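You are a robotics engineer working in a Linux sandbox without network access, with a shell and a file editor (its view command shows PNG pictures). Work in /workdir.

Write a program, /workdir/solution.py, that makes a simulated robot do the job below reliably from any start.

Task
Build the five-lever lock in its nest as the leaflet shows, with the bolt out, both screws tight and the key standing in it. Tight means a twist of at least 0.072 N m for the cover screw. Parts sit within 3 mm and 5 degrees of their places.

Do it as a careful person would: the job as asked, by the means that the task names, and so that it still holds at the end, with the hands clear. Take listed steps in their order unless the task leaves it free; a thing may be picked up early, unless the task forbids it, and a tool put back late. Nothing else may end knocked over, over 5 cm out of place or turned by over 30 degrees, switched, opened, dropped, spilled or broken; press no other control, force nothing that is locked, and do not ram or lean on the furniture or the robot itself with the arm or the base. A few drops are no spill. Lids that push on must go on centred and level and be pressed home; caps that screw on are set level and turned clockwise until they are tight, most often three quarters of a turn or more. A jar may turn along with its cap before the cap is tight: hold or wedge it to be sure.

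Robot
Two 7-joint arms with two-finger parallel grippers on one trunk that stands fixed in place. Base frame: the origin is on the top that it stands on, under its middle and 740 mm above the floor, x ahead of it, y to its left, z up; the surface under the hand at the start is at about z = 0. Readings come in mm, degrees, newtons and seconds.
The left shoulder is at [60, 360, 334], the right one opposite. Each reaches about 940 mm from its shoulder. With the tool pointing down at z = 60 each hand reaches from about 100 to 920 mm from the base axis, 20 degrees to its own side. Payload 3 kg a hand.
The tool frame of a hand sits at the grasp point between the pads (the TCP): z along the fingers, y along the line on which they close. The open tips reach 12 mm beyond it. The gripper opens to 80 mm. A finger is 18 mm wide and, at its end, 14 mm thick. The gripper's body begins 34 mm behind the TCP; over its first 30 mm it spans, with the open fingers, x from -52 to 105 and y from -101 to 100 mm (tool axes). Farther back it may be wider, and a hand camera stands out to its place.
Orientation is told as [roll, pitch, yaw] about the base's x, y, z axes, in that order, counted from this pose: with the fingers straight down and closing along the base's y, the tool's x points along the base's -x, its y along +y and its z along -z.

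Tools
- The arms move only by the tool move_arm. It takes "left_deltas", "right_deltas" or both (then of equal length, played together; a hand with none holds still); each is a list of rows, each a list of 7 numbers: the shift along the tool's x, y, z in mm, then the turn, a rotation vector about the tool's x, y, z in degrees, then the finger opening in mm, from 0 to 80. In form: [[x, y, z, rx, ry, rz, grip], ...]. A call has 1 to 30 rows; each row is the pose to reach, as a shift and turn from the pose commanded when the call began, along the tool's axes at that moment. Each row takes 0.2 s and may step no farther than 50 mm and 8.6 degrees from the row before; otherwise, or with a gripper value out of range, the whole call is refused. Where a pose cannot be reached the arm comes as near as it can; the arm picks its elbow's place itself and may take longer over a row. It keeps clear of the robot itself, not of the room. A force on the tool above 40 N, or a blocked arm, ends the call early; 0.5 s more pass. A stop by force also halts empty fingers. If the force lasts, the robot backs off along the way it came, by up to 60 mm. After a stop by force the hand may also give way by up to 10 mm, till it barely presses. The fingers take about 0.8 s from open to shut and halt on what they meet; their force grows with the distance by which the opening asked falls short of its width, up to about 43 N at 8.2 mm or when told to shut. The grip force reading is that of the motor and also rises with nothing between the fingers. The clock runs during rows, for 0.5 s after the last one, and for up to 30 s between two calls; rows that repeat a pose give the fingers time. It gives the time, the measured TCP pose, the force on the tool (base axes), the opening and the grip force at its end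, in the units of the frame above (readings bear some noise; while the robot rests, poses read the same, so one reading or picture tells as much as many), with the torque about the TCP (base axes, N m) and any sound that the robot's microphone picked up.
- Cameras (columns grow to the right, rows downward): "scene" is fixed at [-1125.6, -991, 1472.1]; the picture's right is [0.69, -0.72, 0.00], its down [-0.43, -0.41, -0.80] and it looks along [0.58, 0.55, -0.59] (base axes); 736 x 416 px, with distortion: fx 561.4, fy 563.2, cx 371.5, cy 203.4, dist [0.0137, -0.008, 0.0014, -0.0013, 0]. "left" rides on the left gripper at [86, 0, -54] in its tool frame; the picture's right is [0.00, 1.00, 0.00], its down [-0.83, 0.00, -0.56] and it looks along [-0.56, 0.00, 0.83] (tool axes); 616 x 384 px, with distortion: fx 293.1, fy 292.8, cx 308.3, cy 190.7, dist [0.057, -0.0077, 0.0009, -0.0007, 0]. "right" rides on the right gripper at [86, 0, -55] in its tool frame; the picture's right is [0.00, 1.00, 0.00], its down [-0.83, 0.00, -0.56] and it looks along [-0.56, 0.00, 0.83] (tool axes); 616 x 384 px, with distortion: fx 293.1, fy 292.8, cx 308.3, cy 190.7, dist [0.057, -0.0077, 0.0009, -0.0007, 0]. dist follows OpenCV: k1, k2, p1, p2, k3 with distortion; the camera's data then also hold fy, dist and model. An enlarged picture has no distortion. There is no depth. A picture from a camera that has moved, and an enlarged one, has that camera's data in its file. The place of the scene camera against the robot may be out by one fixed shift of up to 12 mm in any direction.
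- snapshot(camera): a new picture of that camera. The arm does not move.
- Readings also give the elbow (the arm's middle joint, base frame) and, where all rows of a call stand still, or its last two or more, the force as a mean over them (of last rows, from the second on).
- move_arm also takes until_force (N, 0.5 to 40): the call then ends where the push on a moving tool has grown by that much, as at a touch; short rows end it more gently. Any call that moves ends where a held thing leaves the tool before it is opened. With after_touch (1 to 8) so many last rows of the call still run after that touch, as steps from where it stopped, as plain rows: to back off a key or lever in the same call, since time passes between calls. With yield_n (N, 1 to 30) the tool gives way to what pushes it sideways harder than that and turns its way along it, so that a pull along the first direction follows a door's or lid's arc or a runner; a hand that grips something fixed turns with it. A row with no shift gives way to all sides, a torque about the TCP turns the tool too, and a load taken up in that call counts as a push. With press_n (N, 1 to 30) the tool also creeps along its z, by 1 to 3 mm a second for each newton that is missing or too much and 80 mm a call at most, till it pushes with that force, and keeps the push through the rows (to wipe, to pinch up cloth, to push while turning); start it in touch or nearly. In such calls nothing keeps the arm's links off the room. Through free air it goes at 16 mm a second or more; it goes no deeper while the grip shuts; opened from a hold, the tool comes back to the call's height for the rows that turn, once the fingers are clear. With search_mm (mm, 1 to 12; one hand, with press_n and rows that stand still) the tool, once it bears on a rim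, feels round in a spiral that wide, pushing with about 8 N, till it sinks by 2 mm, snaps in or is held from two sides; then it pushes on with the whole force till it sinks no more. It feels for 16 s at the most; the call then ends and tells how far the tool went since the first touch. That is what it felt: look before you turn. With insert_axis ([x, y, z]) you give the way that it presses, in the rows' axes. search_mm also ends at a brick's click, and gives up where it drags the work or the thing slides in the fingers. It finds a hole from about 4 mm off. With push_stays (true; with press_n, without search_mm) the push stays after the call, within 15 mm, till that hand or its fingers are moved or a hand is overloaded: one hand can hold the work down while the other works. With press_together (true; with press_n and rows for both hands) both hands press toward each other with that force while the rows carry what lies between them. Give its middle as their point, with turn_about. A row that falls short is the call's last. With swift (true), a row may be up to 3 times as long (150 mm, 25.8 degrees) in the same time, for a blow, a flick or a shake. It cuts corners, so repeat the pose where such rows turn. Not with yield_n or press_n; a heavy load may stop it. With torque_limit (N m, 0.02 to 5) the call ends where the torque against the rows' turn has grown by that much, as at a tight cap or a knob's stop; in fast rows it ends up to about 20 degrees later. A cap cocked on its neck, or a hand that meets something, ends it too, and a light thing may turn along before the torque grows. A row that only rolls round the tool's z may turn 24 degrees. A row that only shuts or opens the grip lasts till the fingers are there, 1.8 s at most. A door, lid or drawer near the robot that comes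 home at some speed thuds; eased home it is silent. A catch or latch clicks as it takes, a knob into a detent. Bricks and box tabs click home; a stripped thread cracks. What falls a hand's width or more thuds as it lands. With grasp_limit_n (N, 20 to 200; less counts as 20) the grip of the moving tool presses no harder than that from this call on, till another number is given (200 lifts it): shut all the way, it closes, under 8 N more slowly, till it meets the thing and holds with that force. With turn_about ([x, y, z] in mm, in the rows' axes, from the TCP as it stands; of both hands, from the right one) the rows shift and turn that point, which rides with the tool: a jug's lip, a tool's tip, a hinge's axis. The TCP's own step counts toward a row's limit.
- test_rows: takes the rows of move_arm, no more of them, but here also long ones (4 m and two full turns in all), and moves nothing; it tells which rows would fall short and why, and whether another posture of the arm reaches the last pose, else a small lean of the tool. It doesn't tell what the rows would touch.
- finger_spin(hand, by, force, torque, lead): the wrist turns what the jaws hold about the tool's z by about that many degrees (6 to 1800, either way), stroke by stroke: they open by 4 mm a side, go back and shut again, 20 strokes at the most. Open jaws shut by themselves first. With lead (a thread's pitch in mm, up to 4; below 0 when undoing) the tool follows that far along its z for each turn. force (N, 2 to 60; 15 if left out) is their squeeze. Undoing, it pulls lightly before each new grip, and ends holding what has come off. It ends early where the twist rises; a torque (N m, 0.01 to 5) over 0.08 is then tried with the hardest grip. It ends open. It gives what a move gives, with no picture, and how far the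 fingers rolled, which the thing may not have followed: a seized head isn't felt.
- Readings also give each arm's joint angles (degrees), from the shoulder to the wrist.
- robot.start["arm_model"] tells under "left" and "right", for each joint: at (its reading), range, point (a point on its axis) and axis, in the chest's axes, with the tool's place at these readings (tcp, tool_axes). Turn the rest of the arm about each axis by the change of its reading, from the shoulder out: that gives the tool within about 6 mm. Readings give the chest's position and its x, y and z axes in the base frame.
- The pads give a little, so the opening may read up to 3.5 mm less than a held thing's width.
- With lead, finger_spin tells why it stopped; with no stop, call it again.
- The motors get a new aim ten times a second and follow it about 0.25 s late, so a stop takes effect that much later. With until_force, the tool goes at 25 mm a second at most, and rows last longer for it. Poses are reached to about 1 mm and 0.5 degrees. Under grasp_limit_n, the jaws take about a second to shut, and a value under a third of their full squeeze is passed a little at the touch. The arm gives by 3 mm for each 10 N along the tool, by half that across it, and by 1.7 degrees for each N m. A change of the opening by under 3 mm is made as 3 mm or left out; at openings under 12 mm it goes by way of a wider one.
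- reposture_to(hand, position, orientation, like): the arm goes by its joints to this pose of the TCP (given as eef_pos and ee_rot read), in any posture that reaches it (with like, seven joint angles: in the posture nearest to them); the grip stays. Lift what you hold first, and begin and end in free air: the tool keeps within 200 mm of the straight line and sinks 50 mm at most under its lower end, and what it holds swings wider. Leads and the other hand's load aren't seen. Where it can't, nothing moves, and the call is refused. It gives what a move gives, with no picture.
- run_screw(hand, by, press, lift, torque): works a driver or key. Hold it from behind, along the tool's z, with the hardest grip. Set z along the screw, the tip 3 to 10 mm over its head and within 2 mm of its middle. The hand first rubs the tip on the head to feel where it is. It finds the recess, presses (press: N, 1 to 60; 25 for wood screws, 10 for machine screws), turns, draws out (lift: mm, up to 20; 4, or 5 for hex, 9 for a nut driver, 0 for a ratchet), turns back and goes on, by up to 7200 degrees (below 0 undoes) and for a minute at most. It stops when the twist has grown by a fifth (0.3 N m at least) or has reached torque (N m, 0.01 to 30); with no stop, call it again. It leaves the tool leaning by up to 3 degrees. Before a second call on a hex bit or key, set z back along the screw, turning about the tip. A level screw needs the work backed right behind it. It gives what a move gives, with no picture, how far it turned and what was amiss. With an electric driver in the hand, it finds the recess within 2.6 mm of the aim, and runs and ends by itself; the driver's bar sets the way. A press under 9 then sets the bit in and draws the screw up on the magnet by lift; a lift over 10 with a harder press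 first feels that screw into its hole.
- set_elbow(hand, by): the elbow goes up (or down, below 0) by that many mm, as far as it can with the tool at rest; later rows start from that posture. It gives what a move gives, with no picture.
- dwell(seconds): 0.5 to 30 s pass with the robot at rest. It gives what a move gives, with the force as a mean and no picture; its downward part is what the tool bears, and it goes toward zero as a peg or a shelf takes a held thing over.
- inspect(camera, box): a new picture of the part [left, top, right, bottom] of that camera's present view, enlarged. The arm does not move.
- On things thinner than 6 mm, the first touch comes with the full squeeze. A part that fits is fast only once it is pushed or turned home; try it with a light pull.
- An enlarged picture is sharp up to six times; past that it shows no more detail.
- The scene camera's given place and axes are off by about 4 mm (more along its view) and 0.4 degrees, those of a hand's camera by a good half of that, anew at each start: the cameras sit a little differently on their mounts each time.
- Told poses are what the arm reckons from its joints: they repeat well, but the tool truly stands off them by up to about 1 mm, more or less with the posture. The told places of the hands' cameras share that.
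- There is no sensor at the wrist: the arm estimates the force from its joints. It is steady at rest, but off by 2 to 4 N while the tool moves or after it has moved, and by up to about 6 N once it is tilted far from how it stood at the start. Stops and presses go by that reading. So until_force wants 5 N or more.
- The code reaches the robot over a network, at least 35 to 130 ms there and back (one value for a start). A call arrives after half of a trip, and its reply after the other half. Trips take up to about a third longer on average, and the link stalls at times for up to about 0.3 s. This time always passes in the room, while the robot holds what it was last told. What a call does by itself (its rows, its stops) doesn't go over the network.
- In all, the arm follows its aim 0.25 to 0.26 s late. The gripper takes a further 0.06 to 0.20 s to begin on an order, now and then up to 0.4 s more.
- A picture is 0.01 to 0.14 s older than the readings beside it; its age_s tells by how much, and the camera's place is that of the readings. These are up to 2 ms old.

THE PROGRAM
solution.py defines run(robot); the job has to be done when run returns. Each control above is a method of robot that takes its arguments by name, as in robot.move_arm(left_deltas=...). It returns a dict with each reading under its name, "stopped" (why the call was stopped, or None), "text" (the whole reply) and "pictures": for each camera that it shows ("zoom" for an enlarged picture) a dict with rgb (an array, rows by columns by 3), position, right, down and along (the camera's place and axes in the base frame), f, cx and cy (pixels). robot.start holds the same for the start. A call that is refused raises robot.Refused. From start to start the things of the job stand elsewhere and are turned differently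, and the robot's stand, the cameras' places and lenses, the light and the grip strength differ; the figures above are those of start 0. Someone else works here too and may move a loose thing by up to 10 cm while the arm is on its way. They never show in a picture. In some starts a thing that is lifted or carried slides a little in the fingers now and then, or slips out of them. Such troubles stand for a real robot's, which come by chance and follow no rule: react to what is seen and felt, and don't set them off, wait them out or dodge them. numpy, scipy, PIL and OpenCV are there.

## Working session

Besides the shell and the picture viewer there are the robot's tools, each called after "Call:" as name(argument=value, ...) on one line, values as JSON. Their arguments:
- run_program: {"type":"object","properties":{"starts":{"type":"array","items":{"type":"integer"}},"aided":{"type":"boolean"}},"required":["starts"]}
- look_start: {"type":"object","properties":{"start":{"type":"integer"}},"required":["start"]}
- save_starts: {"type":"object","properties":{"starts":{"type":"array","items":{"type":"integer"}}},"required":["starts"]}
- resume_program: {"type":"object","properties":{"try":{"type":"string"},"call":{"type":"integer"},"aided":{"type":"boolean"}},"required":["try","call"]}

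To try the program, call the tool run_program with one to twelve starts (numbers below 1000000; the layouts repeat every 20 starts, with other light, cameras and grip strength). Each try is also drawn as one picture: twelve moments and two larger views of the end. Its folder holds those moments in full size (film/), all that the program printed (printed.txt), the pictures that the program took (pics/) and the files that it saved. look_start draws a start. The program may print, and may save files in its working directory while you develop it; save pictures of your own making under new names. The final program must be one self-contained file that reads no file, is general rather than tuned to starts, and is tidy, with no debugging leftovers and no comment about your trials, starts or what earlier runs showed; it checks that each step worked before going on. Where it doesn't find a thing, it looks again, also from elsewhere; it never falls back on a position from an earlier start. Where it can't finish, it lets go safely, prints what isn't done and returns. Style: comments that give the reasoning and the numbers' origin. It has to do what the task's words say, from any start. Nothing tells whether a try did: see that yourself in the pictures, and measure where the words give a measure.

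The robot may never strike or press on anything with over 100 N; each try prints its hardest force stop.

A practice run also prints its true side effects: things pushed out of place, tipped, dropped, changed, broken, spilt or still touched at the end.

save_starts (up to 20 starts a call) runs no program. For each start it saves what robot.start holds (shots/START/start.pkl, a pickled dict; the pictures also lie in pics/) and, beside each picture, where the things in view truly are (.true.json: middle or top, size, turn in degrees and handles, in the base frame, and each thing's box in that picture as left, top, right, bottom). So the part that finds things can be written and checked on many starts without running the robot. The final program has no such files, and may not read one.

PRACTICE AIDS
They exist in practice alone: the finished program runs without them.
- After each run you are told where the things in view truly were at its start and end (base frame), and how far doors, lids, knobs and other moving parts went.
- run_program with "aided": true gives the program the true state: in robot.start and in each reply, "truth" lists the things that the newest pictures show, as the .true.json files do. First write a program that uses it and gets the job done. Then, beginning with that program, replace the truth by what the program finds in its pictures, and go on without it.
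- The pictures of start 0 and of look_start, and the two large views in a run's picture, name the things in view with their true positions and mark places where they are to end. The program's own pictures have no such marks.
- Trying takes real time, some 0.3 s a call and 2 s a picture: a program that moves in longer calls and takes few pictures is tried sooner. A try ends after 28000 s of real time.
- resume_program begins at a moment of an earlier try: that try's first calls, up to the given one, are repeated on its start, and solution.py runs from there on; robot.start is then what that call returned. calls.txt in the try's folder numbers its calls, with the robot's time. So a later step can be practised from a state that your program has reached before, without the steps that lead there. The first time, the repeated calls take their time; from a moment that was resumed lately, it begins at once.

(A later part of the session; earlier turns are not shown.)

```bash
cd /workdir; cat src/40_room.py src/50_hand.py
```

```text
# ----------------------------------------------------------------------------------------------
# The things on the bench, how the parts are held, and how much room there is
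# ----------------------------------------------------------------------------------------------

class Thing:
    """cell is the grid (mm) on which it is searched for; rests are the ways it can lie, the usual one first."""

    def __init__(self, name, shape, cell=3.0, rests=(np.eye(4),), pose=None):
        self.name, self.shape, self.cell, self.rests, self.pose = name, shape, cell, rests, pose

    def middle(self):
        return apply(self.pose, self.shape.ball[0])

    def matches(self, view, T):
        return True


# The pads close along the axis on the point; they reach so far below it, and the part's faces so
# far above it.
Hold = collections.namedtuple('Hold', 'point axis width below above')
X, Y, Z = np.eye(3)


class Part(Thing):
    """A thing to build in.  place is given in the case's frame; it is lined up entry mm above that."""
    pitches = (20, 10, 30, 0, 40, -10, 50, -20, -30)  # best first: the camera sees more from higher up
    squeeze = 200  # N, the hardest grip
    sink = -0.6  # how far the fingertips may reach below its underside
    let_go = 0.0  # how far above its place it is released
    slack = 6  # how much the jaws open for that

    def __init__(self, name, shape, cell, rests, holds, place, entry):
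        super().__init__(name, shape, cell, rests)
        self.holds, self.place, self.entry = holds, place, entry
        self.sure = False  # whether its pose is good enough to plan a grasp

    def goals(self, case):
        return [case @ self.place]

    def nearest_goal(self, goal, T):
        """Of the goals that are as good as this one, the one nearest to the pose T."""
        return goal

    def resting(self, case):
        """Where it comes to lie once it is let go in its place."""
        return case @ self.place

    def tidied(self, T):
        """Of the poses that look alike, the one that the holds are meant for."""
        return T

    def is_home(self, case):
        """Well within the task's 3 mm and 5 degrees; a part that hangs on a rim is 2 mm or more too high."""
        off = to_six(inv(case @ self.place) @ self.pose)
        return np.hypot(*off[:2]) < 1.6 and abs(off[2]) < 1.3 and np.hypot(*off[3:5]) < 3 and abs(off[5]) < 3.5


class Lever(Part):
    sink = 1.8  # its edges are only 2 mm high
    slack = 4  # the case's wall stands right behind one finger
    # Colour of each dot against the brass round it: logarithms of the ratios in red, green and blue.
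    DOTS = {'red': (-0.14, -1.01, -0.39), 'green': (-1.28, -0.25, -0.14), 'white': (-0.02, 0.16, 0.82),
            'blue': (-1.27, -0.65, 0.76), 'black': (-1.26, -1.08, -0.37)}

    def __init__(self, colour, level):
        holds = [Hold((-47, 0, 1), Y, 24, 2.8, 1), Hold((-23, 0, 1), X, 62, 2.8, 1)]
        # The pack starts on the bolt's 2.9 mm tail and grows by 2.3 mm a lever; the pivot ends at z = 30.
        z = FLOOR + 3 + 2.3 * level
        super().__init__(colour + ' lever', LEVERS[colour], 1.3, [np.eye(4), shift(z=2) @ turn(rx=180)], holds,
                         shift(*PIVOT, z) @ turn(rz=1.5), 32 - z)
        self.colour = colour
        self.let_go = max(2.5, 18.5 - z)  # on both pins by then, and the fingers' shanks still clear the rim

    def matches(self, view, T):
        if lean(T) > 90:
            return True
        dot = [(x, y, 2) for r in (1.5, 3, 4.5) for x, y in arc(*DOT, r, n=12)]
        brass = [(x, y, 2) for x in np.linspace(-52, -26, 12) for y in (-9, 9)]
        dot, brass = (np.median(view.colours(view.project(apply(T, P))[None])[0], 0) + 5 for P in (dot, brass))
        off = np.log(dot / brass) - np.array(list(self.DOTS.values()))
        off -= 0.6 * off.mean(1, keepdims=True)  # brass shines, so its brightness tells less than its hue
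        return list(self.DOTS)[np.linalg.norm(off, axis=1).argmin()] == self.colour


class Curtain(Part):
    def tidied(self, T):
        return T @ shift(z=18.5) @ turn(ry=180) if lean(T) > 100 else T  # both ends are alike


class Screw(Part):
    """It is taken by the head with the tool leaning one way, and stands upright once the tool leans the other."""
    pitches = (50, 45, 40, -30, -25, 0)
    squeeze = 20
    let_go = 0.1

    def __init__(self, name, boss):
        holds = [Hold((0, 0, 1.5), turn(rz=a)[:3, 1], 9.2, 4, 1.5) for a in (0, 90, 45, 135)]
        # Lying, it rests on its head's rim and its tip.  Its place here is only the start of the
        # thread: the tip 4 mm into the hole.
        super().__init__(name, SCREW, 0.7, [shift(z=4.5) @ turn(ry=77), shift(z=4.2) @ turn(ry=180)], holds,
                         shift(*boss, RIM + 8), 6.5)
        self.hole = shift(*boss, RIM)

    def goals(self, case):
        return [case @ self.place @ turn(rz=a) for a in range(0, 360, 30)]

    def nearest_goal(self, goal, T):
        return goal @ turn(rz=heading(inv(goal) @ T))

    def resting(self, case):
        return raised(case @ self.hole, 5)  # on the first turn of the thread

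    def tidied(self, T):
        return T @ turn(rz=math.degrees(math.atan2(-T[2, 1], -T[2, 0]))) if 20 < lean(T) < 160 else T

    def is_home(self, case):
        x, y, z = (inv(case @ self.hole) @ self.pose)[:3, 3]
        return np.hypot(x, y) < 1.8 and -1.5 < z < 8 and lean(self.pose) < 10


def lock_parts():
    """The loose parts in the leaflet's order, steps 2 to 11."""
    bolt = Part('bolt', BOLT, 2.0, [np.eye(4), shift(z=13) @ turn(rx=90), shift(z=13) @ turn(rx=-90)],
                # By the heavy head; the tips stay 6.5 mm up, clear of the tail and of the nest's brackets.
                [Hold((-39.35, 0, 12), X, 35.3, 5.5, 6), Hold((-53.5, 0, 12), Y, 26, 5.5, 6)],
                shift(-14.9, 12, FLOOR), 23.5)  # thrown out: the pivot stands in the slot's inner end
    levers = [Lever(colour, level) for level, colour in enumerate(LEVERS)]
    toppled = [shift(z=7.5) @ turn(ry=90) @ turn(rz=a) for a in (-15, 195, 90, -90)]
    curtain = Curtain('curtain', CURTAIN, 1.0, [np.eye(4), *toppled],
                      [Hold((0, 0, 12.5), X, 15, 6, 6), Hold((0, -1.95, 12.5), Y, 18.9, 6, 6)], shift(*KEYHOLE, FLOOR), 5)
    cover = Part('cover', COVER, 2.5, [np.eye(4)],  # by the escutcheon
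                 [Hold((1, -23, 9), X, 16.8, 5.4, 5.3), Hold((1, -23, 9), Y, 24.9, 5.4, 5.3)], shift(z=BOSS_TOP), 5)
    screws = [Screw('screw %d' % (i + 1), boss) for i, boss in enumerate(BOSSES)]
    key = Part('key', KEY, 1.2, [np.eye(4), shift(z=3) @ turn(ry=90), shift(z=3) @ turn(ry=-90)],
               # By the bow's rim, so that the camera sees the key's face and not just its edge.
               [Hold((0, 0, 63.1), turn(rx=a)[:3, 1], 26, 6, 6) for a in (0, 28, -28)], shift(*KEYHOLE, FLOOR), 36)
    key.pitches = (0, 10, 20, -10, 30, 40, -20, 50, -30)
    return bolt, levers, curtain, cover, screws, key


def skin(*ranges, step):
    """Points on the faces of a box."""
    P = np.stack(np.meshgrid(*(np.linspace(a, b, 1 + math.ceil((b - a) / step)) for a, b in ranges)), -1).reshape(-1, 3)
    return P[((P == P.min(0)) | (P == P.max(0))).any(1)]


def padded(points, room):
    return np.c_[points, np.full(len(points), room)]


PAD = skin((-9, 9), (0, 14.5), (-5.7, 12), step=2.3)  # a fingertip, with y counted from its gripping face


@functools.lru_cache(maxsize=None)
def hand_skin(opening):
    """Points on the hand in the tool's frame, each with the room that it should keep."""
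    shank = skin((-9.5, 9.5), (8, 15), (-36, -5.7), step=4)
    shank[:, 1] += (-5.7 - shank[:, 2]) / 30 * (14 + 11 * (shank[:, 1] - 8) / 7)
    finger = np.r_[padded(PAD, 0), padded(shank, 1.5)] + (0, opening / 2, 0, 0)
    camera = skin((24, 109), (-25, 25), (-90, -49), step=8)
    camera[:, 2] = np.minimum(camera[:, 2], np.interp(camera[:, 0], (95, 109), (-49, -68)))
    body = np.r_[skin((-24, 24), (-102, 102), (-100, -34), step=8), skin((-52.5, -30), (-16, 16), (-80, -45), step=8), camera]
    wrist = [(x, y, z) for z in range(-260, -100, 15) for x, y in arc(0, 0, 50 if z > -150 else 62)]
    return np.r_[finger, finger * (1, -1, 1, 1), padded(body, 3), padded(wrist, 8)]


def moved(T, points):
    """Apply a pose to padded points."""
    return np.c_[apply(T, points[:, :3]), points[:, 3]]


def grasp(part, hold, sign, pitch):
    """The tool's pose for this hold, leaning by pitch about the line on which the jaws close."""
    y = part.pose[:3, :3] @ hold.axis * sign
    x = np.cross(y, Z) / np.linalg.norm(np.cross(y, Z))
    axes = np.c_[x, y, np.cross(x, y)]
    point = apply(part.pose, hold.point)
    below = min(hold.below, ((point - apply(part.pose, part.shape.points)) @ axes[:, 2]).max() + part.sink)
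    tool = tool_pose((0, 0, 0), pitch=pitch)
    face = apply(tool, PAD[PAD[:, 1] == 0])
    lowest = face[:, 2].min()
    middle = face[face[:, 2] < lowest + below + hold.above, 0].mean()  # of the pads' share that bears
    return frame(point, axes) @ shift(-middle, 0, -below - lowest) @ tool


class Room:
    def __init__(self, things):
        self.things = things

    def screens(self, *without):
        return [(thing.shape, thing.pose) for thing in self.things if thing.pose is not None and thing not in without]

    def clearance(self, points, *without):
        """The least room (mm, up to 30) between padded points and the bench or anything on it."""
        least = min(30.0, (points[:, 2] - points[:, 3]).min())
        for shape, T in self.screens(*without):
            middle, radius = shape.ball
            near = points[np.linalg.norm(points[:, :3] - apply(T, middle), axis=1) - points[:, 3] < radius + least]
            if len(near):
                least = min(least, (shape.distance(apply(inv(T), near[:, :3])) - near[:, 3]).min())
        return least


# ----------------------------------------------------------------------------------------------
# One hand: moving, gripping and looking
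# ----------------------------------------------------------------------------------------------

class Trouble(Exception):
    """A step did not work."""


class Hand:
    def __init__(self, robot, side):
        self.robot, self.side = robot, side
        self.sign = 1 if side == 'left' else -1
        self.shoulder = np.add(robot.start['chest position'], robot.start['arm_model'][side]['point'][1])
        self.read(robot.start)
        self.aim = self.pose  # the commanded pose, which rows count from
        self.opening = 80.0
        self.part = self.held = None  # what it holds, and that part's pose in the tool's frame
        picture = robot.start['pictures'][side]
        self.mount = self.told_mount = inv(self.pose) @ told_camera(picture)
        self.focal, self.centre = picture['f'], np.array([picture['cx'], picture['cy']])
        self.picture_size = np.array(picture['rgb'].shape[1::-1])

    def read(self, reply):
        self.reply = reply
        _clock[0] = reply['time_s']  #DEV
        self.pose = tool_pose(reply[self.side + '_eef_pos'], *reply[self.side + '_ee_rot'])
        self.gap = reply[self.side + '_finger_gap']
        self.joints = reply[self.side + '_joint angles']

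    def robot_time(self): return _clock[0]  #DEV

    # -- where it can go

    def polar(self, T):
        """Bearing and distance from the shoulder, height, the wrist's roll (about joint 7), pitch and roll."""
        dx, dy = T[:2, 3] - self.shoulder[:2]
        bearing = math.degrees(math.atan2(dy, dx))
        yaw, pitch, roll = Rotation.from_matrix((T @ DOWN)[:3, :3]).as_euler('ZYX', degrees=True)
        return np.array([bearing, math.hypot(dx, dy), T[2, 3], (self.sign * (yaw - bearing) + 225) % 360 - 225, pitch, roll])

    def from_polar(self, v):
        bearing, distance, z, twist, pitch, roll = v
        x, y = self.shoulder[:2] + distance * turn(rz=bearing)[:2, 0]
        return tool_pose((x, y, z), roll, pitch, bearing + self.sign * twist)

    def wrist(self, T):
        """The wrist's middle: 207 mm behind the TCP, and 88 mm aside toward the shoulder."""
        behind = apply(T, (0, 0, -207))
        aside = (self.shoulder - behind) * (1, 1, 0)
        aside -= T[:3, 2] * (aside @ T[:3, 2])
        return behind + 88 * aside / np.linalg.norm(aside)

    def strain(self, T):
        """0 where the arm is at ease, and growing toward its limits.

        The elbow's range keeps the wrist 205 to 719 mm from the shoulder; joint 7 ends at -209 and 119 degrees.
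        """
        span, twist = np.linalg.norm(self.wrist(T) - self.shoulder), self.polar(T)[3]
        if not (200 < span < 715 and -212 < twist < 122):
            return math.inf
        return max(0, 260 - span, span - 655) / 15 + max(0, abs(twist + 45) - 125) / 12

    def body(self, T, opening, loaded=True):
        """Padded points on the hand, its wrist and its load, with the tool at T."""
        points = [moved(T, hand_skin(round(opening))), padded([self.wrist(T)], 58)]
        if self.part and loaded:
            points.append(padded(apply(T @ self.held, self.part.shape.points[::3]), 0))
        return np.concatenate(points)

    def arc_way(self, A, B, height, pace):
        """Poses from above A to above B, at least so high, round the shoulder and within the wrist's range."""
        a, b = self.polar(A), self.polar(B)
        a[2], b[2] = max(a[2], height), max(b[2], height)
        length = math.hypot(math.radians(b[0] - a[0]) * max(a[1], b[1]), *(b - a)[1:3])
        angle = math.hypot(b[0] - a[0] + self.sign * (b[3] - a[3]), *(b - a)[4:])
        n = max(1, math.ceil(length / pace), math.ceil(angle / (pace / 5)))
        return [self.from_polar(a + (b - a) * i / n) for i in range(n + 1)]

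    def can_follow(self, poses):
        """Ask the controller whether the arm gets through these poses."""
        poses = [poses[round(i)] for i in np.linspace(0, len(poses) - 1, min(30, len(poses)))]
        try:
            text = self.robot.test_rows(**self.rows(poses, [self.opening] * len(poses)))['text']
        except self.robot.Refused as refusal:
            log('   refused', refusal)  #DEV
            return False
        if 'every row is in reach' not in text: log('   test', self.side, text[:230].replace('\n', ' '))  #DEV
        return 'every row is in reach' in text

    # -- moving

    def rows(self, poses, openings):
        rows, spin = [], np.zeros(3)
        for T, opening in zip(poses, openings):
            v = to_six(inv(self.aim) @ T)
            long_way = v[3:] * (1 - 360 / max(np.linalg.norm(v[3:]), 1))  # a turn may go on past 180 degrees
            spin = min(v[3:], long_way, key=lambda r: np.linalg.norm(r - spin))
            rows.append([float(a) for a in (*v[:3], *spin, opening)])
        return {self.side + '_deltas': rows}

    def play(self, poses, openings=None, **options):
        """Run rows through these poses, 20 a call so that no call turns the tool by 180 degrees.

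        Returns whether the last pose was reached.
        """
        openings = np.clip(np.broadcast_to(self.opening if openings is None else openings, len(poses)), 0, 80)
        for i in range(0, len(poses), 20):
            self.read(self.robot.move_arm(**self.rows(poses[i:i + 20], openings[i:i + 20]), **options))
            self.aim, self.opening = poses[i:i + 20][-1], openings[i:i + 20][-1]
            off, angle = apart(self.aim, self.pose)
            if self.reply['stopped'] or off > 3 or angle > 1.5: show(self, '   !')  #DEV
            if self.reply['stopped'] or off > 2.5 or angle > 1:
                self.aim = self.pose
            if self.part and self.gap < self.grip_width - 2.5:
                self.part.pose, self.part.sure = self.pose @ self.held, False
                lost, self.part = self.part, None
                raise Trouble('the %s slipped out of the fingers' % lost.name)
            if self.reply['stopped'] or off > 8 or angle > 3:
                return False
        return True

    def move(self, target, pace=40.0, **options):
        return self.play(steps(self.aim, target, pace), **options)

    def go(self, target, pace=40.0):
        if not self.move(target, pace):
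            raise Trouble('the %s arm was stopped' % self.side)

    def rise(self, dz, pace=15.0):
        self.go(raised(self.aim, dz), pace)

    def grip(self, opening, **options):
        self.play([self.aim] * 3, opening, **options)

    def settle(self, T, within):
        """Go to T and work off what the joints' friction leaves sideways (about 0.5 mm a move)."""
        self.go(T, 10)
        for _ in range(4):
            miss = T[:3, 3] - self.pose[:3, 3]
            if np.hypot(*miss[:2]) <= within:
                break
            log('      settle', miss)  #DEV
            self.go(shift(*(0.7 * miss)) @ self.aim)

    def lower(self, z, pace=2.0):
        """Go straight down till the TCP is at z or something is touched; return how far it fell short."""
        end = raised(self.aim, z - self.pose[2, 3])
        near = raised(end, np.clip(self.pose[2, 3] - z, 0, 3))  # a fingertip meets the bench hard unless it creeps
        self.play(steps(self.aim, near, pace) + steps(near, end, 1), until_force=6)
        return self.pose[2, 3] - z

    def feel_in(self):
        """Press down lightly and feel round till what is held sinks in."""
        down = [float(v) for v in -self.aim[2, :3]]
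        self.play([self.aim] * 3, press_n=8, search_mm=3, insert_axis=down)
        show(self, '   felt')  #DEV
        self.aim = self.pose

    def raise_elbow(self):
        """The controller lets the elbow drift aside, where it could meet the room."""
        if abs(self.joints[2]) > 15:
            log('   elbow', self.side, np.round(self.joints), self.reply[self.side + '_elbow'])  #DEV
            self.read(self.robot.set_elbow(hand=self.side, by=200))
            show(self, '   ->')  #DEV

    # -- looking

    def picture(self, lo, hi):
        """An enlarged picture that holds this window of the camera's view."""
        lo, hi = np.clip(lo, 0, self.picture_size), np.clip(hi, 0, self.picture_size)
        size = self.picture_size * np.clip(((hi - lo) / self.picture_size).max(), 1 / 6, 1)
        lo = np.clip((lo + hi - size) / 2, 0, self.picture_size - size)
        picture = self.robot.inspect(camera=self.side, box=[int(v) for v in (*lo, *(lo + size))])['pictures']['zoom']
        tool = told_camera(picture) @ inv(self.told_mount)
        return View(picture, tool @ self.mount, self, tool)

    def look(self, points, margin=5.0):
        """An enlarged picture that holds these points with so many mm round them."""
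        Q = apply(inv(self.pose @ self.mount), points)
        depth = np.maximum(Q[:, 2:], 20)
        pixels, pad = self.centre + self.focal * Q[:, :2] / depth, self.focal * margin / depth
        return self.picture((pixels - pad).min(0), (pixels + pad).max(0))

    def panorama(self):
        """The whole view at twice the sharpness, put together from its quarters."""
        size = self.picture_size
        whole = {'rgb': np.zeros((*2 * size[::-1], 3), np.uint8), 'f': 2 * self.focal, 'cx': size[0], 'cy': size[1]}
        for corner in itertools.product((0, 0.48), repeat=2):
            tile = self.picture(size * corner, size * np.add(corner, 0.52))
            k = whole['f'] / tile.focal
            cv2.warpAffine(tile.rgb, np.c_[k * np.eye(2), size - k * tile.centre], tuple(2 * size), whole['rgb'],
                           cv2.INTER_LINEAR, cv2.BORDER_TRANSPARENT)
        return View(whole, tile.eye, self, tile.tool)

    def calibrate(self):
        """Find where the camera truly sits (up to 4 mm and 0.3 degrees off) from its view of the open pads."""
        views = [self.look([apply(self.pose, (2, side * 46, 3))], 21) for side in (-1, 1)]
        pads = copy.copy(jaws_shape(self.gap))
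        pads.solids = []
        for view in views:
            view.eye, view.screens = self.told_mount, []
        fits = [refine(views, pads, T, (3, 3, 3, 0.25, 0.25, 0.25), (2.5, 1.5, 1.0, 0.6, 0.4, 0.3, 0.2),
                       about=frame(self.told_mount[:3, 3]))
                for view in views for _, T in scan(view, pads, [np.eye(4)], 8, 0.3, 1, plane=self.told_mount)]
        fit = best(fits)
        log('calibrate', self.side, to_six(fit.pose), 'q %.2f' % fit.quality)  #DEV
        if fit.quality > 0.6:
            self.mount = inv(fit.pose) @ self.told_mount
        return fit.quality > 0.6
```

```bash
cd /workdir; cat src/60_find.py
```

```text
# ----------------------------------------------------------------------------------------------
# The workplace: getting about and finding things
# ----------------------------------------------------------------------------------------------

LYING = (3, 3, 0.7, 0.25, 0.25, 5)  # the arm's own error leaves the bench's height and tilt a little open
ANYHOW = (3, 3, 4, 8, 8, 5)
SEEN = 0.5  # true fits show 0.6 to 0.95 of the expected edges, false ones under 0.45


class Workplace:
    def __init__(self, robot):
        self.hands = self.left, self.right = Hand(robot, 'left'), Hand(robot, 'right')
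        self.leaflet, self.carton = Thing('leaflet', LEAFLET, 8), Thing('carton', CARTON, 4)
        self.nest, self.case = Thing('nest', NEST), Thing('case', CASE, 2.5)
        self.rack, self.block = Thing('rack', RACK), Thing('key block', BLOCK, 2.5)
        self.driver = Thing('screwdriver', DRIVER, rests=[shift(z=6) @ turn(ry=87)])
        self.bolt, self.levers, self.curtain, self.cover, self.screws, self.key = lock_parts()
        self.parts = [self.bolt, *self.levers, self.curtain, self.cover, *self.screws, self.key]
        self.tall = [self.leaflet, self.carton, Thing('mast', MAST, pose=np.eye(4))]
        self.tall += [Thing('arm', ARM_FOOT, pose=shift(*hand.shoulder[:2]) @ shift(-10)) for hand in self.hands]
        self.room = Room([*self.tall, self.nest, self.case, self.rack, self.block, self.driver, *self.parts])

    # -- getting about

    def way(self, hand, A, B, opening):
        """Poses from A up, across as low as is clear, and down to B; None if there is no way.

        A load travels low, so that it comes to no harm if it slips.
        """
        low, wanted = (min(A[2, 3], B[2, 3]), 10) if hand.part else (70, 25)
        for room, top in ((wanted, low + 160), (3, 450)):
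            for height in np.arange(low, top, 12):
                across = hand.arc_way(A, B, height, 20)
                if all(self.room.clearance(hand.body(T, opening), hand.part) >= room for T in across):
                    return hand.arc_way(A, B, height, 25 if hand.part else 40)
        return None

    def travel(self, hand, target, opening=None):
        opening = hand.opening if opening is None else opening
        hand.raise_elbow()
        across = self.way(hand, hand.aim, target, max(opening, hand.opening))
        if across is None:
            raise Trouble('there is no clear way for the %s hand' % hand.side)
        pace = 25 if hand.part else 45
        up = steps(hand.aim, across[0], pace) + [across[0]]  # a repeated row keeps the arm from cutting the corner
        poses = up + [T for A, B in zip(across, across[1:]) for T in steps(A, B, 48, 8.4)]
        poses += [across[-1]] + steps(across[-1], target, pace)
        if not hand.play(poses, [hand.opening] * len(up) + [opening] * (len(poses) - len(up))):
            raise Trouble('the %s arm was stopped on its way' % hand.side)
        hand.raise_elbow()

    def park(self, hand):
        """The left hand waits high up, since a wall stands at its side; the right one swings outward."""
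        home = tool_pose((370, 400, 480)) if hand is self.left else tool_pose((300, -680, 430), yaw=-50)
        if apart(hand.aim, home)[0] > 20:
            self.travel(hand, home, 80)

    def alone(self, hand):
        self.park(self.right if hand is self.left else self.left)

    def reaches(self, hand, targets, opening):
        """Whether the empty hand gets to the first of these poses and on through the others."""
        self.alone(hand)
        hand.raise_elbow()
        across = self.way(hand, hand.aim, targets[0], max(opening, hand.opening))
        return across is not None and hand.can_follow(across[::3] + across[-1:] + list(targets))

    def vantage(self, place, distance):
        """Bring a camera over this place, with room for a step aside; return its hand."""
        options = []
        for hand, pitch, yaw, more in itertools.product(self.hands, (25, 5), (0, 45, -45, 90, -90), (0, 90)):
            T = tool_pose((0, 0, 0), pitch=pitch, yaw=yaw)
            # The middle of what the fingers leave free lies 25 degrees from the tool's z.
            T[:3, 3] = place - apply(T, hand.mount[:3, 3] + (distance + more) * turn(ry=-25)[:3, 2])
            cost = hand.strain(T) + (25 - pitch) / 15 + abs(yaw) / 60 + more / 40 + apart(hand.aim, T)[0] / 200
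            options.append((cost, hand, T))
        for cost, hand, T in sorted(options, key=lambda option: option[0]):
            poses = [T, T @ shift(y=70)]
            if cost < math.inf and all(self.room.clearance(hand.body(P, 80)) > 15 for P in poses) and self.reaches(hand, poses, 80):
                self.travel(hand, T, 80)
                return hand
        return None

    # -- finding

    def sweep(self, thing, sights, screens, rests=None, keep=3):
        """Search whole areas (x0, x1, y0, y1) of views for a thing; return fits, the best first."""
        shape, cell, peaks = thing.shape, thing.cell, []
        for view, (x0, x1, y0, y1) in sights:
            mask = view.unexplained(screens)
            nx, ny = (math.ceil(side / min(220 * cell, 320)) for side in (x1 - x0, y1 - y0))
            dx, dy = (x1 - x0) / nx, (y1 - y0) / ny
            for i, j, rest in itertools.product(range(nx), range(ny), thing.rests[:1] if rests is None else rests):
                T = shift(*(np.array([x0 + (i + 0.5) * dx, y0 + (j + 0.5) * dy]) - apply(rest, shape.ball[0])[:2])) @ rest
                peaks += [(*peak, view) for peak in scan(view, shape, spun(shape, T, cell), max(dx, dy) / 2 + 5, cell, keep, mask)]
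        fits = []
        for score, T, view in sorted(peaks, key=lambda peak: -peak[0])[:keep]:
            fine = max(cell / 2.5, 0.8)
            T = scan(view, shape, spun(shape, T, fine, math.degrees(2.5 * cell / shape.ball[1])), 3 * cell, fine, 1)[0][1]
            fit = refine([view], shape, T, (cell, cell, 1, 0.2, 0.2, 2), np.multiply((2, 1.2, 0.8, 0.5), max(fine, 1)), screens)
            fit.merit = score + fit.quality
            if thing.matches(view, fit.pose):
                fits.append(fit)
        return sorted(fits, key=lambda fit: -fit.merit)

    def closer(self, hand, thing, guesses, reach, spread=LYING, sweep=8):
        """Take an enlarged picture and fit the thing near the guessed poses, turned by up to sweep degrees."""
        shape = thing.shape
        view = hand.look(np.concatenate([apply(T, shape.points[::5]) for T in guesses]), reach)
        cell = max(thing.cell / 2.5, 1 / view.scale(guesses[0][:3, 3]))
        peaks = scan(view, shape, [U for T in guesses for U in spun(shape, T, cell, sweep)], reach, cell, 6)
        fits = [refine([view], shape, T, spread, screens=self.room.screens(thing), about=frame(apply(T, shape.ball[0])))
                for score, T in peaks if score > 0.7 * peaks[0][0]]
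        fit = best(fit for fit in fits if thing.matches(view, fit.pose))
        keep(view, thing.name, fit, self.room.screens(thing), 'score %.2f' % peaks[0][0])  #DEV
        return fit

    def stereo(self, hand, part, first):
        """Add a view from the hand's new place to the first fit, which tells the part's height too."""
        shape, middle = part.shape, part.shape.ball[0]
        view = hand.look(apply(first.pose, shape.points), 10)
        views, screens = first.views + [view], self.room.screens(part)
        ray = apply(first.pose, middle) - first.views[0].eye[:3, 3]
        guesses = [shift(*(ray * dz / ray[2])) @ first.pose for dz in sorted(np.arange(-12, 12.1, 0.75), key=abs)]
        T = part.tidied(max(guesses, key=lambda T: view.agreement(shape, T, screens)))
        about = frame(apply(T, middle))
        fit = refine(views, shape, T, ANYHOW, screens=screens, about=about)
        # Small tilts are measured poorly, and a part lies flat more likely than not.
        up = max((rest[2, :3] for rest in part.rests), key=lambda up: up @ T[2, :3])
        flat = about @ frame(axes=Rotation.align_vectors([Z], [T[:3, :3] @ up])[0].as_matrix()) @ inv(about) @ T
        flat = refine(views, shape, flat, (2, 2, 2, 0.25, 0.25, 4), screens=screens, about=about)
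        fit = flat if flat.quality > fit.quality - 0.04 else fit
        keep(view, part.name + ' stereo', fit, screens, 'flat' if fit is flat else 'TILTED (flat %.2f)' % flat.quality)  #DEV
        if fit.quality < SEEN:
            return False
        part.pose, part.sure = part.tidied(fit.pose), True
        return True

    def screw_guesses(self, sights, part):
        """Screws mirror the bench, so from afar they show as small bright spots rather than by their outline."""
        screens = self.room.screens(part)
        found = [(strength, place) for view, (x0, x1, y0, y1) in sights for strength, place in spots(view, screens)
                 if strength > 0.12 and x0 < place[0] < x1 and y0 < place[1] < y1]
        log('  spots', ' '.join('%.2f(%d,%d)' % (s, *p[:2]) for s, p in found))  #DEV
        return [shift(*place[:2]) @ shift(*-apply(part.rests[0], SCREW.ball[0])[:2]) @ part.rests[0]
                for _, place in sorted(found, key=lambda spot: -spot[0])]

    def survey(self):
        """Look over the whole bench from high up."""
        ahead = []
        for hand in self.hands:
            hand.go(raised(hand.aim, 420 - hand.aim[2, 3]))  # above the leaflet, wherever it stands
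        for hand in self.hands:
            hand.go(tool_pose((380, 280 * hand.sign, 420), pitch=-5))
            ahead.append((hand.picture((0, 0), hand.picture_size), (380, 760, *sorted((-50 * hand.sign, 600 * hand.sign)))))
        for hand, y in zip(self.hands, (110, -220)):  # here each camera sees what the other's fingers hide
            hand.go(tool_pose((365, y, 400), pitch=34))
            if not hand.calibrate():
                hand.go(tool_pose((400, y, 400)))
                hand.calibrate()
                hand.go(tool_pose((365, y, 400), pitch=34))
        for view, _ in ahead:
            view.eye = view.tool @ view.hand.mount
        left, right = self.left.panorama(), self.right.panorama()
        sights = [(left, (20, 600, -55, 560)), (right, (20, 600, -600, -55))]
        crossed = [(right, (20, 600, -55, 250)), (left, (20, 600, -360, -55))]

        def note(thing, *choices, **options):
            for choice in choices:
                fits = self.sweep(thing, choice, self.room.screens(thing, *options.get('on', ())), options.get('rests'), options.get('keep', 3))
                if fits: log('  survey', thing.name, to_six(fits[0].pose), 'merit %.2f q %.2f' % (fits[0].merit, fits[0].quality))  #DEV
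                if fits and fits[0].merit > 0.85:
                    thing.pose, thing.sure = fits[0].pose, True
                    return fits[0].views[0].hand
            return None

        note(self.leaflet, ahead[:1], ahead[1:], sights)
        note(self.carton, ahead[1:], ahead[:1])
        hand = note(self.nest, sights, crossed)
        fit = hand and self.closer(hand, self.case, [self.nest.pose, self.nest.pose @ turn(rz=180)], 6, sweep=2)
        if not fit or fit.quality < SEEN:
            raise Trouble('the case was not found')
        self.case.pose = self.nest.pose = fit.pose
        if note(self.rack, sights, crossed):
            corners = apply(self.rack.pose, RACK.points)
            area = np.c_[corners.min(0), corners.max(0)][:2].ravel()
            for lever in self.levers:
                note(lever, [(left, area)], [(right, area)], on=[self.rack], rests=[shift(z=12)], keep=6)
        note(self.cover, sights, crossed)
        hand = note(self.block, sights, crossed)
        if hand:  # the key stands at one end of its block, 3 mm above the bench
            fits = [self.closer(hand, self.key, [self.block.pose @ turn(rz=a) @ shift(25.5, 2, 3)], 6, (2, 2, 1, 2, 2, 3), 5) for a in (0, 180)]
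            if best(fits).quality > SEEN:
                self.key.pose, self.key.sure = best(fits).pose, True
        note(self.driver, sights, ahead)
        note(self.bolt, sights, crossed, ahead)
        note(self.curtain, sights, crossed)
        for screw in self.screws:
            for T in self.screw_guesses(sights, screw)[:3]:
                hand = self.left if T[1, 3] > -55 else self.right
                fit = self.closer(hand, screw, [T], 9, sweep=180)
                if fit and fit.quality > 0.35:
                    screw.pose, screw.sure = screw.tidied(fit.pose), True
                    break
        for view in (left, right): keep_all(view, 'panorama', self.room.screens())  #DEV

    def look_round(self, part, place, reaches):
        """Search for a part that may lie anyhow, and on anything, within so many mm of this place."""
        hand = self.vantage(place, 2.3 * max(reaches))
        if hand is None:
            return False
        tall = [(thing.shape, thing.pose) for thing in self.tall if thing.pose is not None]
        for reach in reaches:
            sights = [(hand.look([place], reach + part.shape.ball[1] / 2), np.repeat(place[:2], 2) + (-reach, reach, -reach, reach))]
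            keep_all(sights[0][0], 'round ' + part.name, [])  #DEV
            rests = [raised(rest, z) for rest in part.rests for z in (3, 26)]
            guesses = [fit.pose for fit in self.sweep(part, sights, tall, rests, 8)[:3]]
            if part in self.screws:
                guesses = self.screw_guesses(sights, part)[:2] + guesses
            for T in guesses:
                if any(other.shape is part.shape and other is not part and other.pose is not None
                       and np.linalg.norm((other.middle() - apply(T, part.shape.ball[0]))[:2]) < 8 for other in self.parts):
                    continue
                fit = self.closer(hand, part, self.variants(hand, part, T), 8, ANYHOW, 180 if part in self.screws else 6)
                if fit and fit.quality > SEEN:
                    back = hand.aim
                    hand.go(back @ shift(y=70))
                    if self.stereo(hand, part, fit):
                        return True
                    hand.go(back)
        return False

    def variants(self, hand, part, T):
        """Poses that look much like T from where the hand is: at other heights, and tilted."""
        middle = apply(T, part.shape.ball[0])
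        ray = middle - (hand.pose @ hand.mount)[:3, 3]
        lowest = apply(T, part.shape.points)[:, 2].min()
        tilts = [(0, 0)] + [(a * x, a * y) for a in (12, 25) for x, y in ((1, 0), (-1, 0), (0, 1), (0, -1)) if part not in self.screws]
        return [frame(middle + ray * (z - lowest) / ray[2]) @ turn(*tilt) @ frame(-middle) @ T
                for z in (0, 11, 22, 33) for tilt in tilts]

    def locate(self, part):
        """Find a part again: near where it was (it may have been moved by 100 mm), else anywhere."""
        start = self.case.middle() if part.pose is None else part.middle()
        if part.pose is not None and self.look_round(part, np.r_[start[:2], 10], (45, 125)):
            return
        places = [np.array([x, self.case.pose[1, 3] + y, 10.0]) for x in (170, 400) for y in (-400, -150, 100, 350)]
        for place in sorted(places, key=lambda place: np.linalg.norm(place - start)):
            if self.look_round(part, place, (140,)):
                return
        part.pose = None
        raise Trouble('the %s was not found' % part.name)
```

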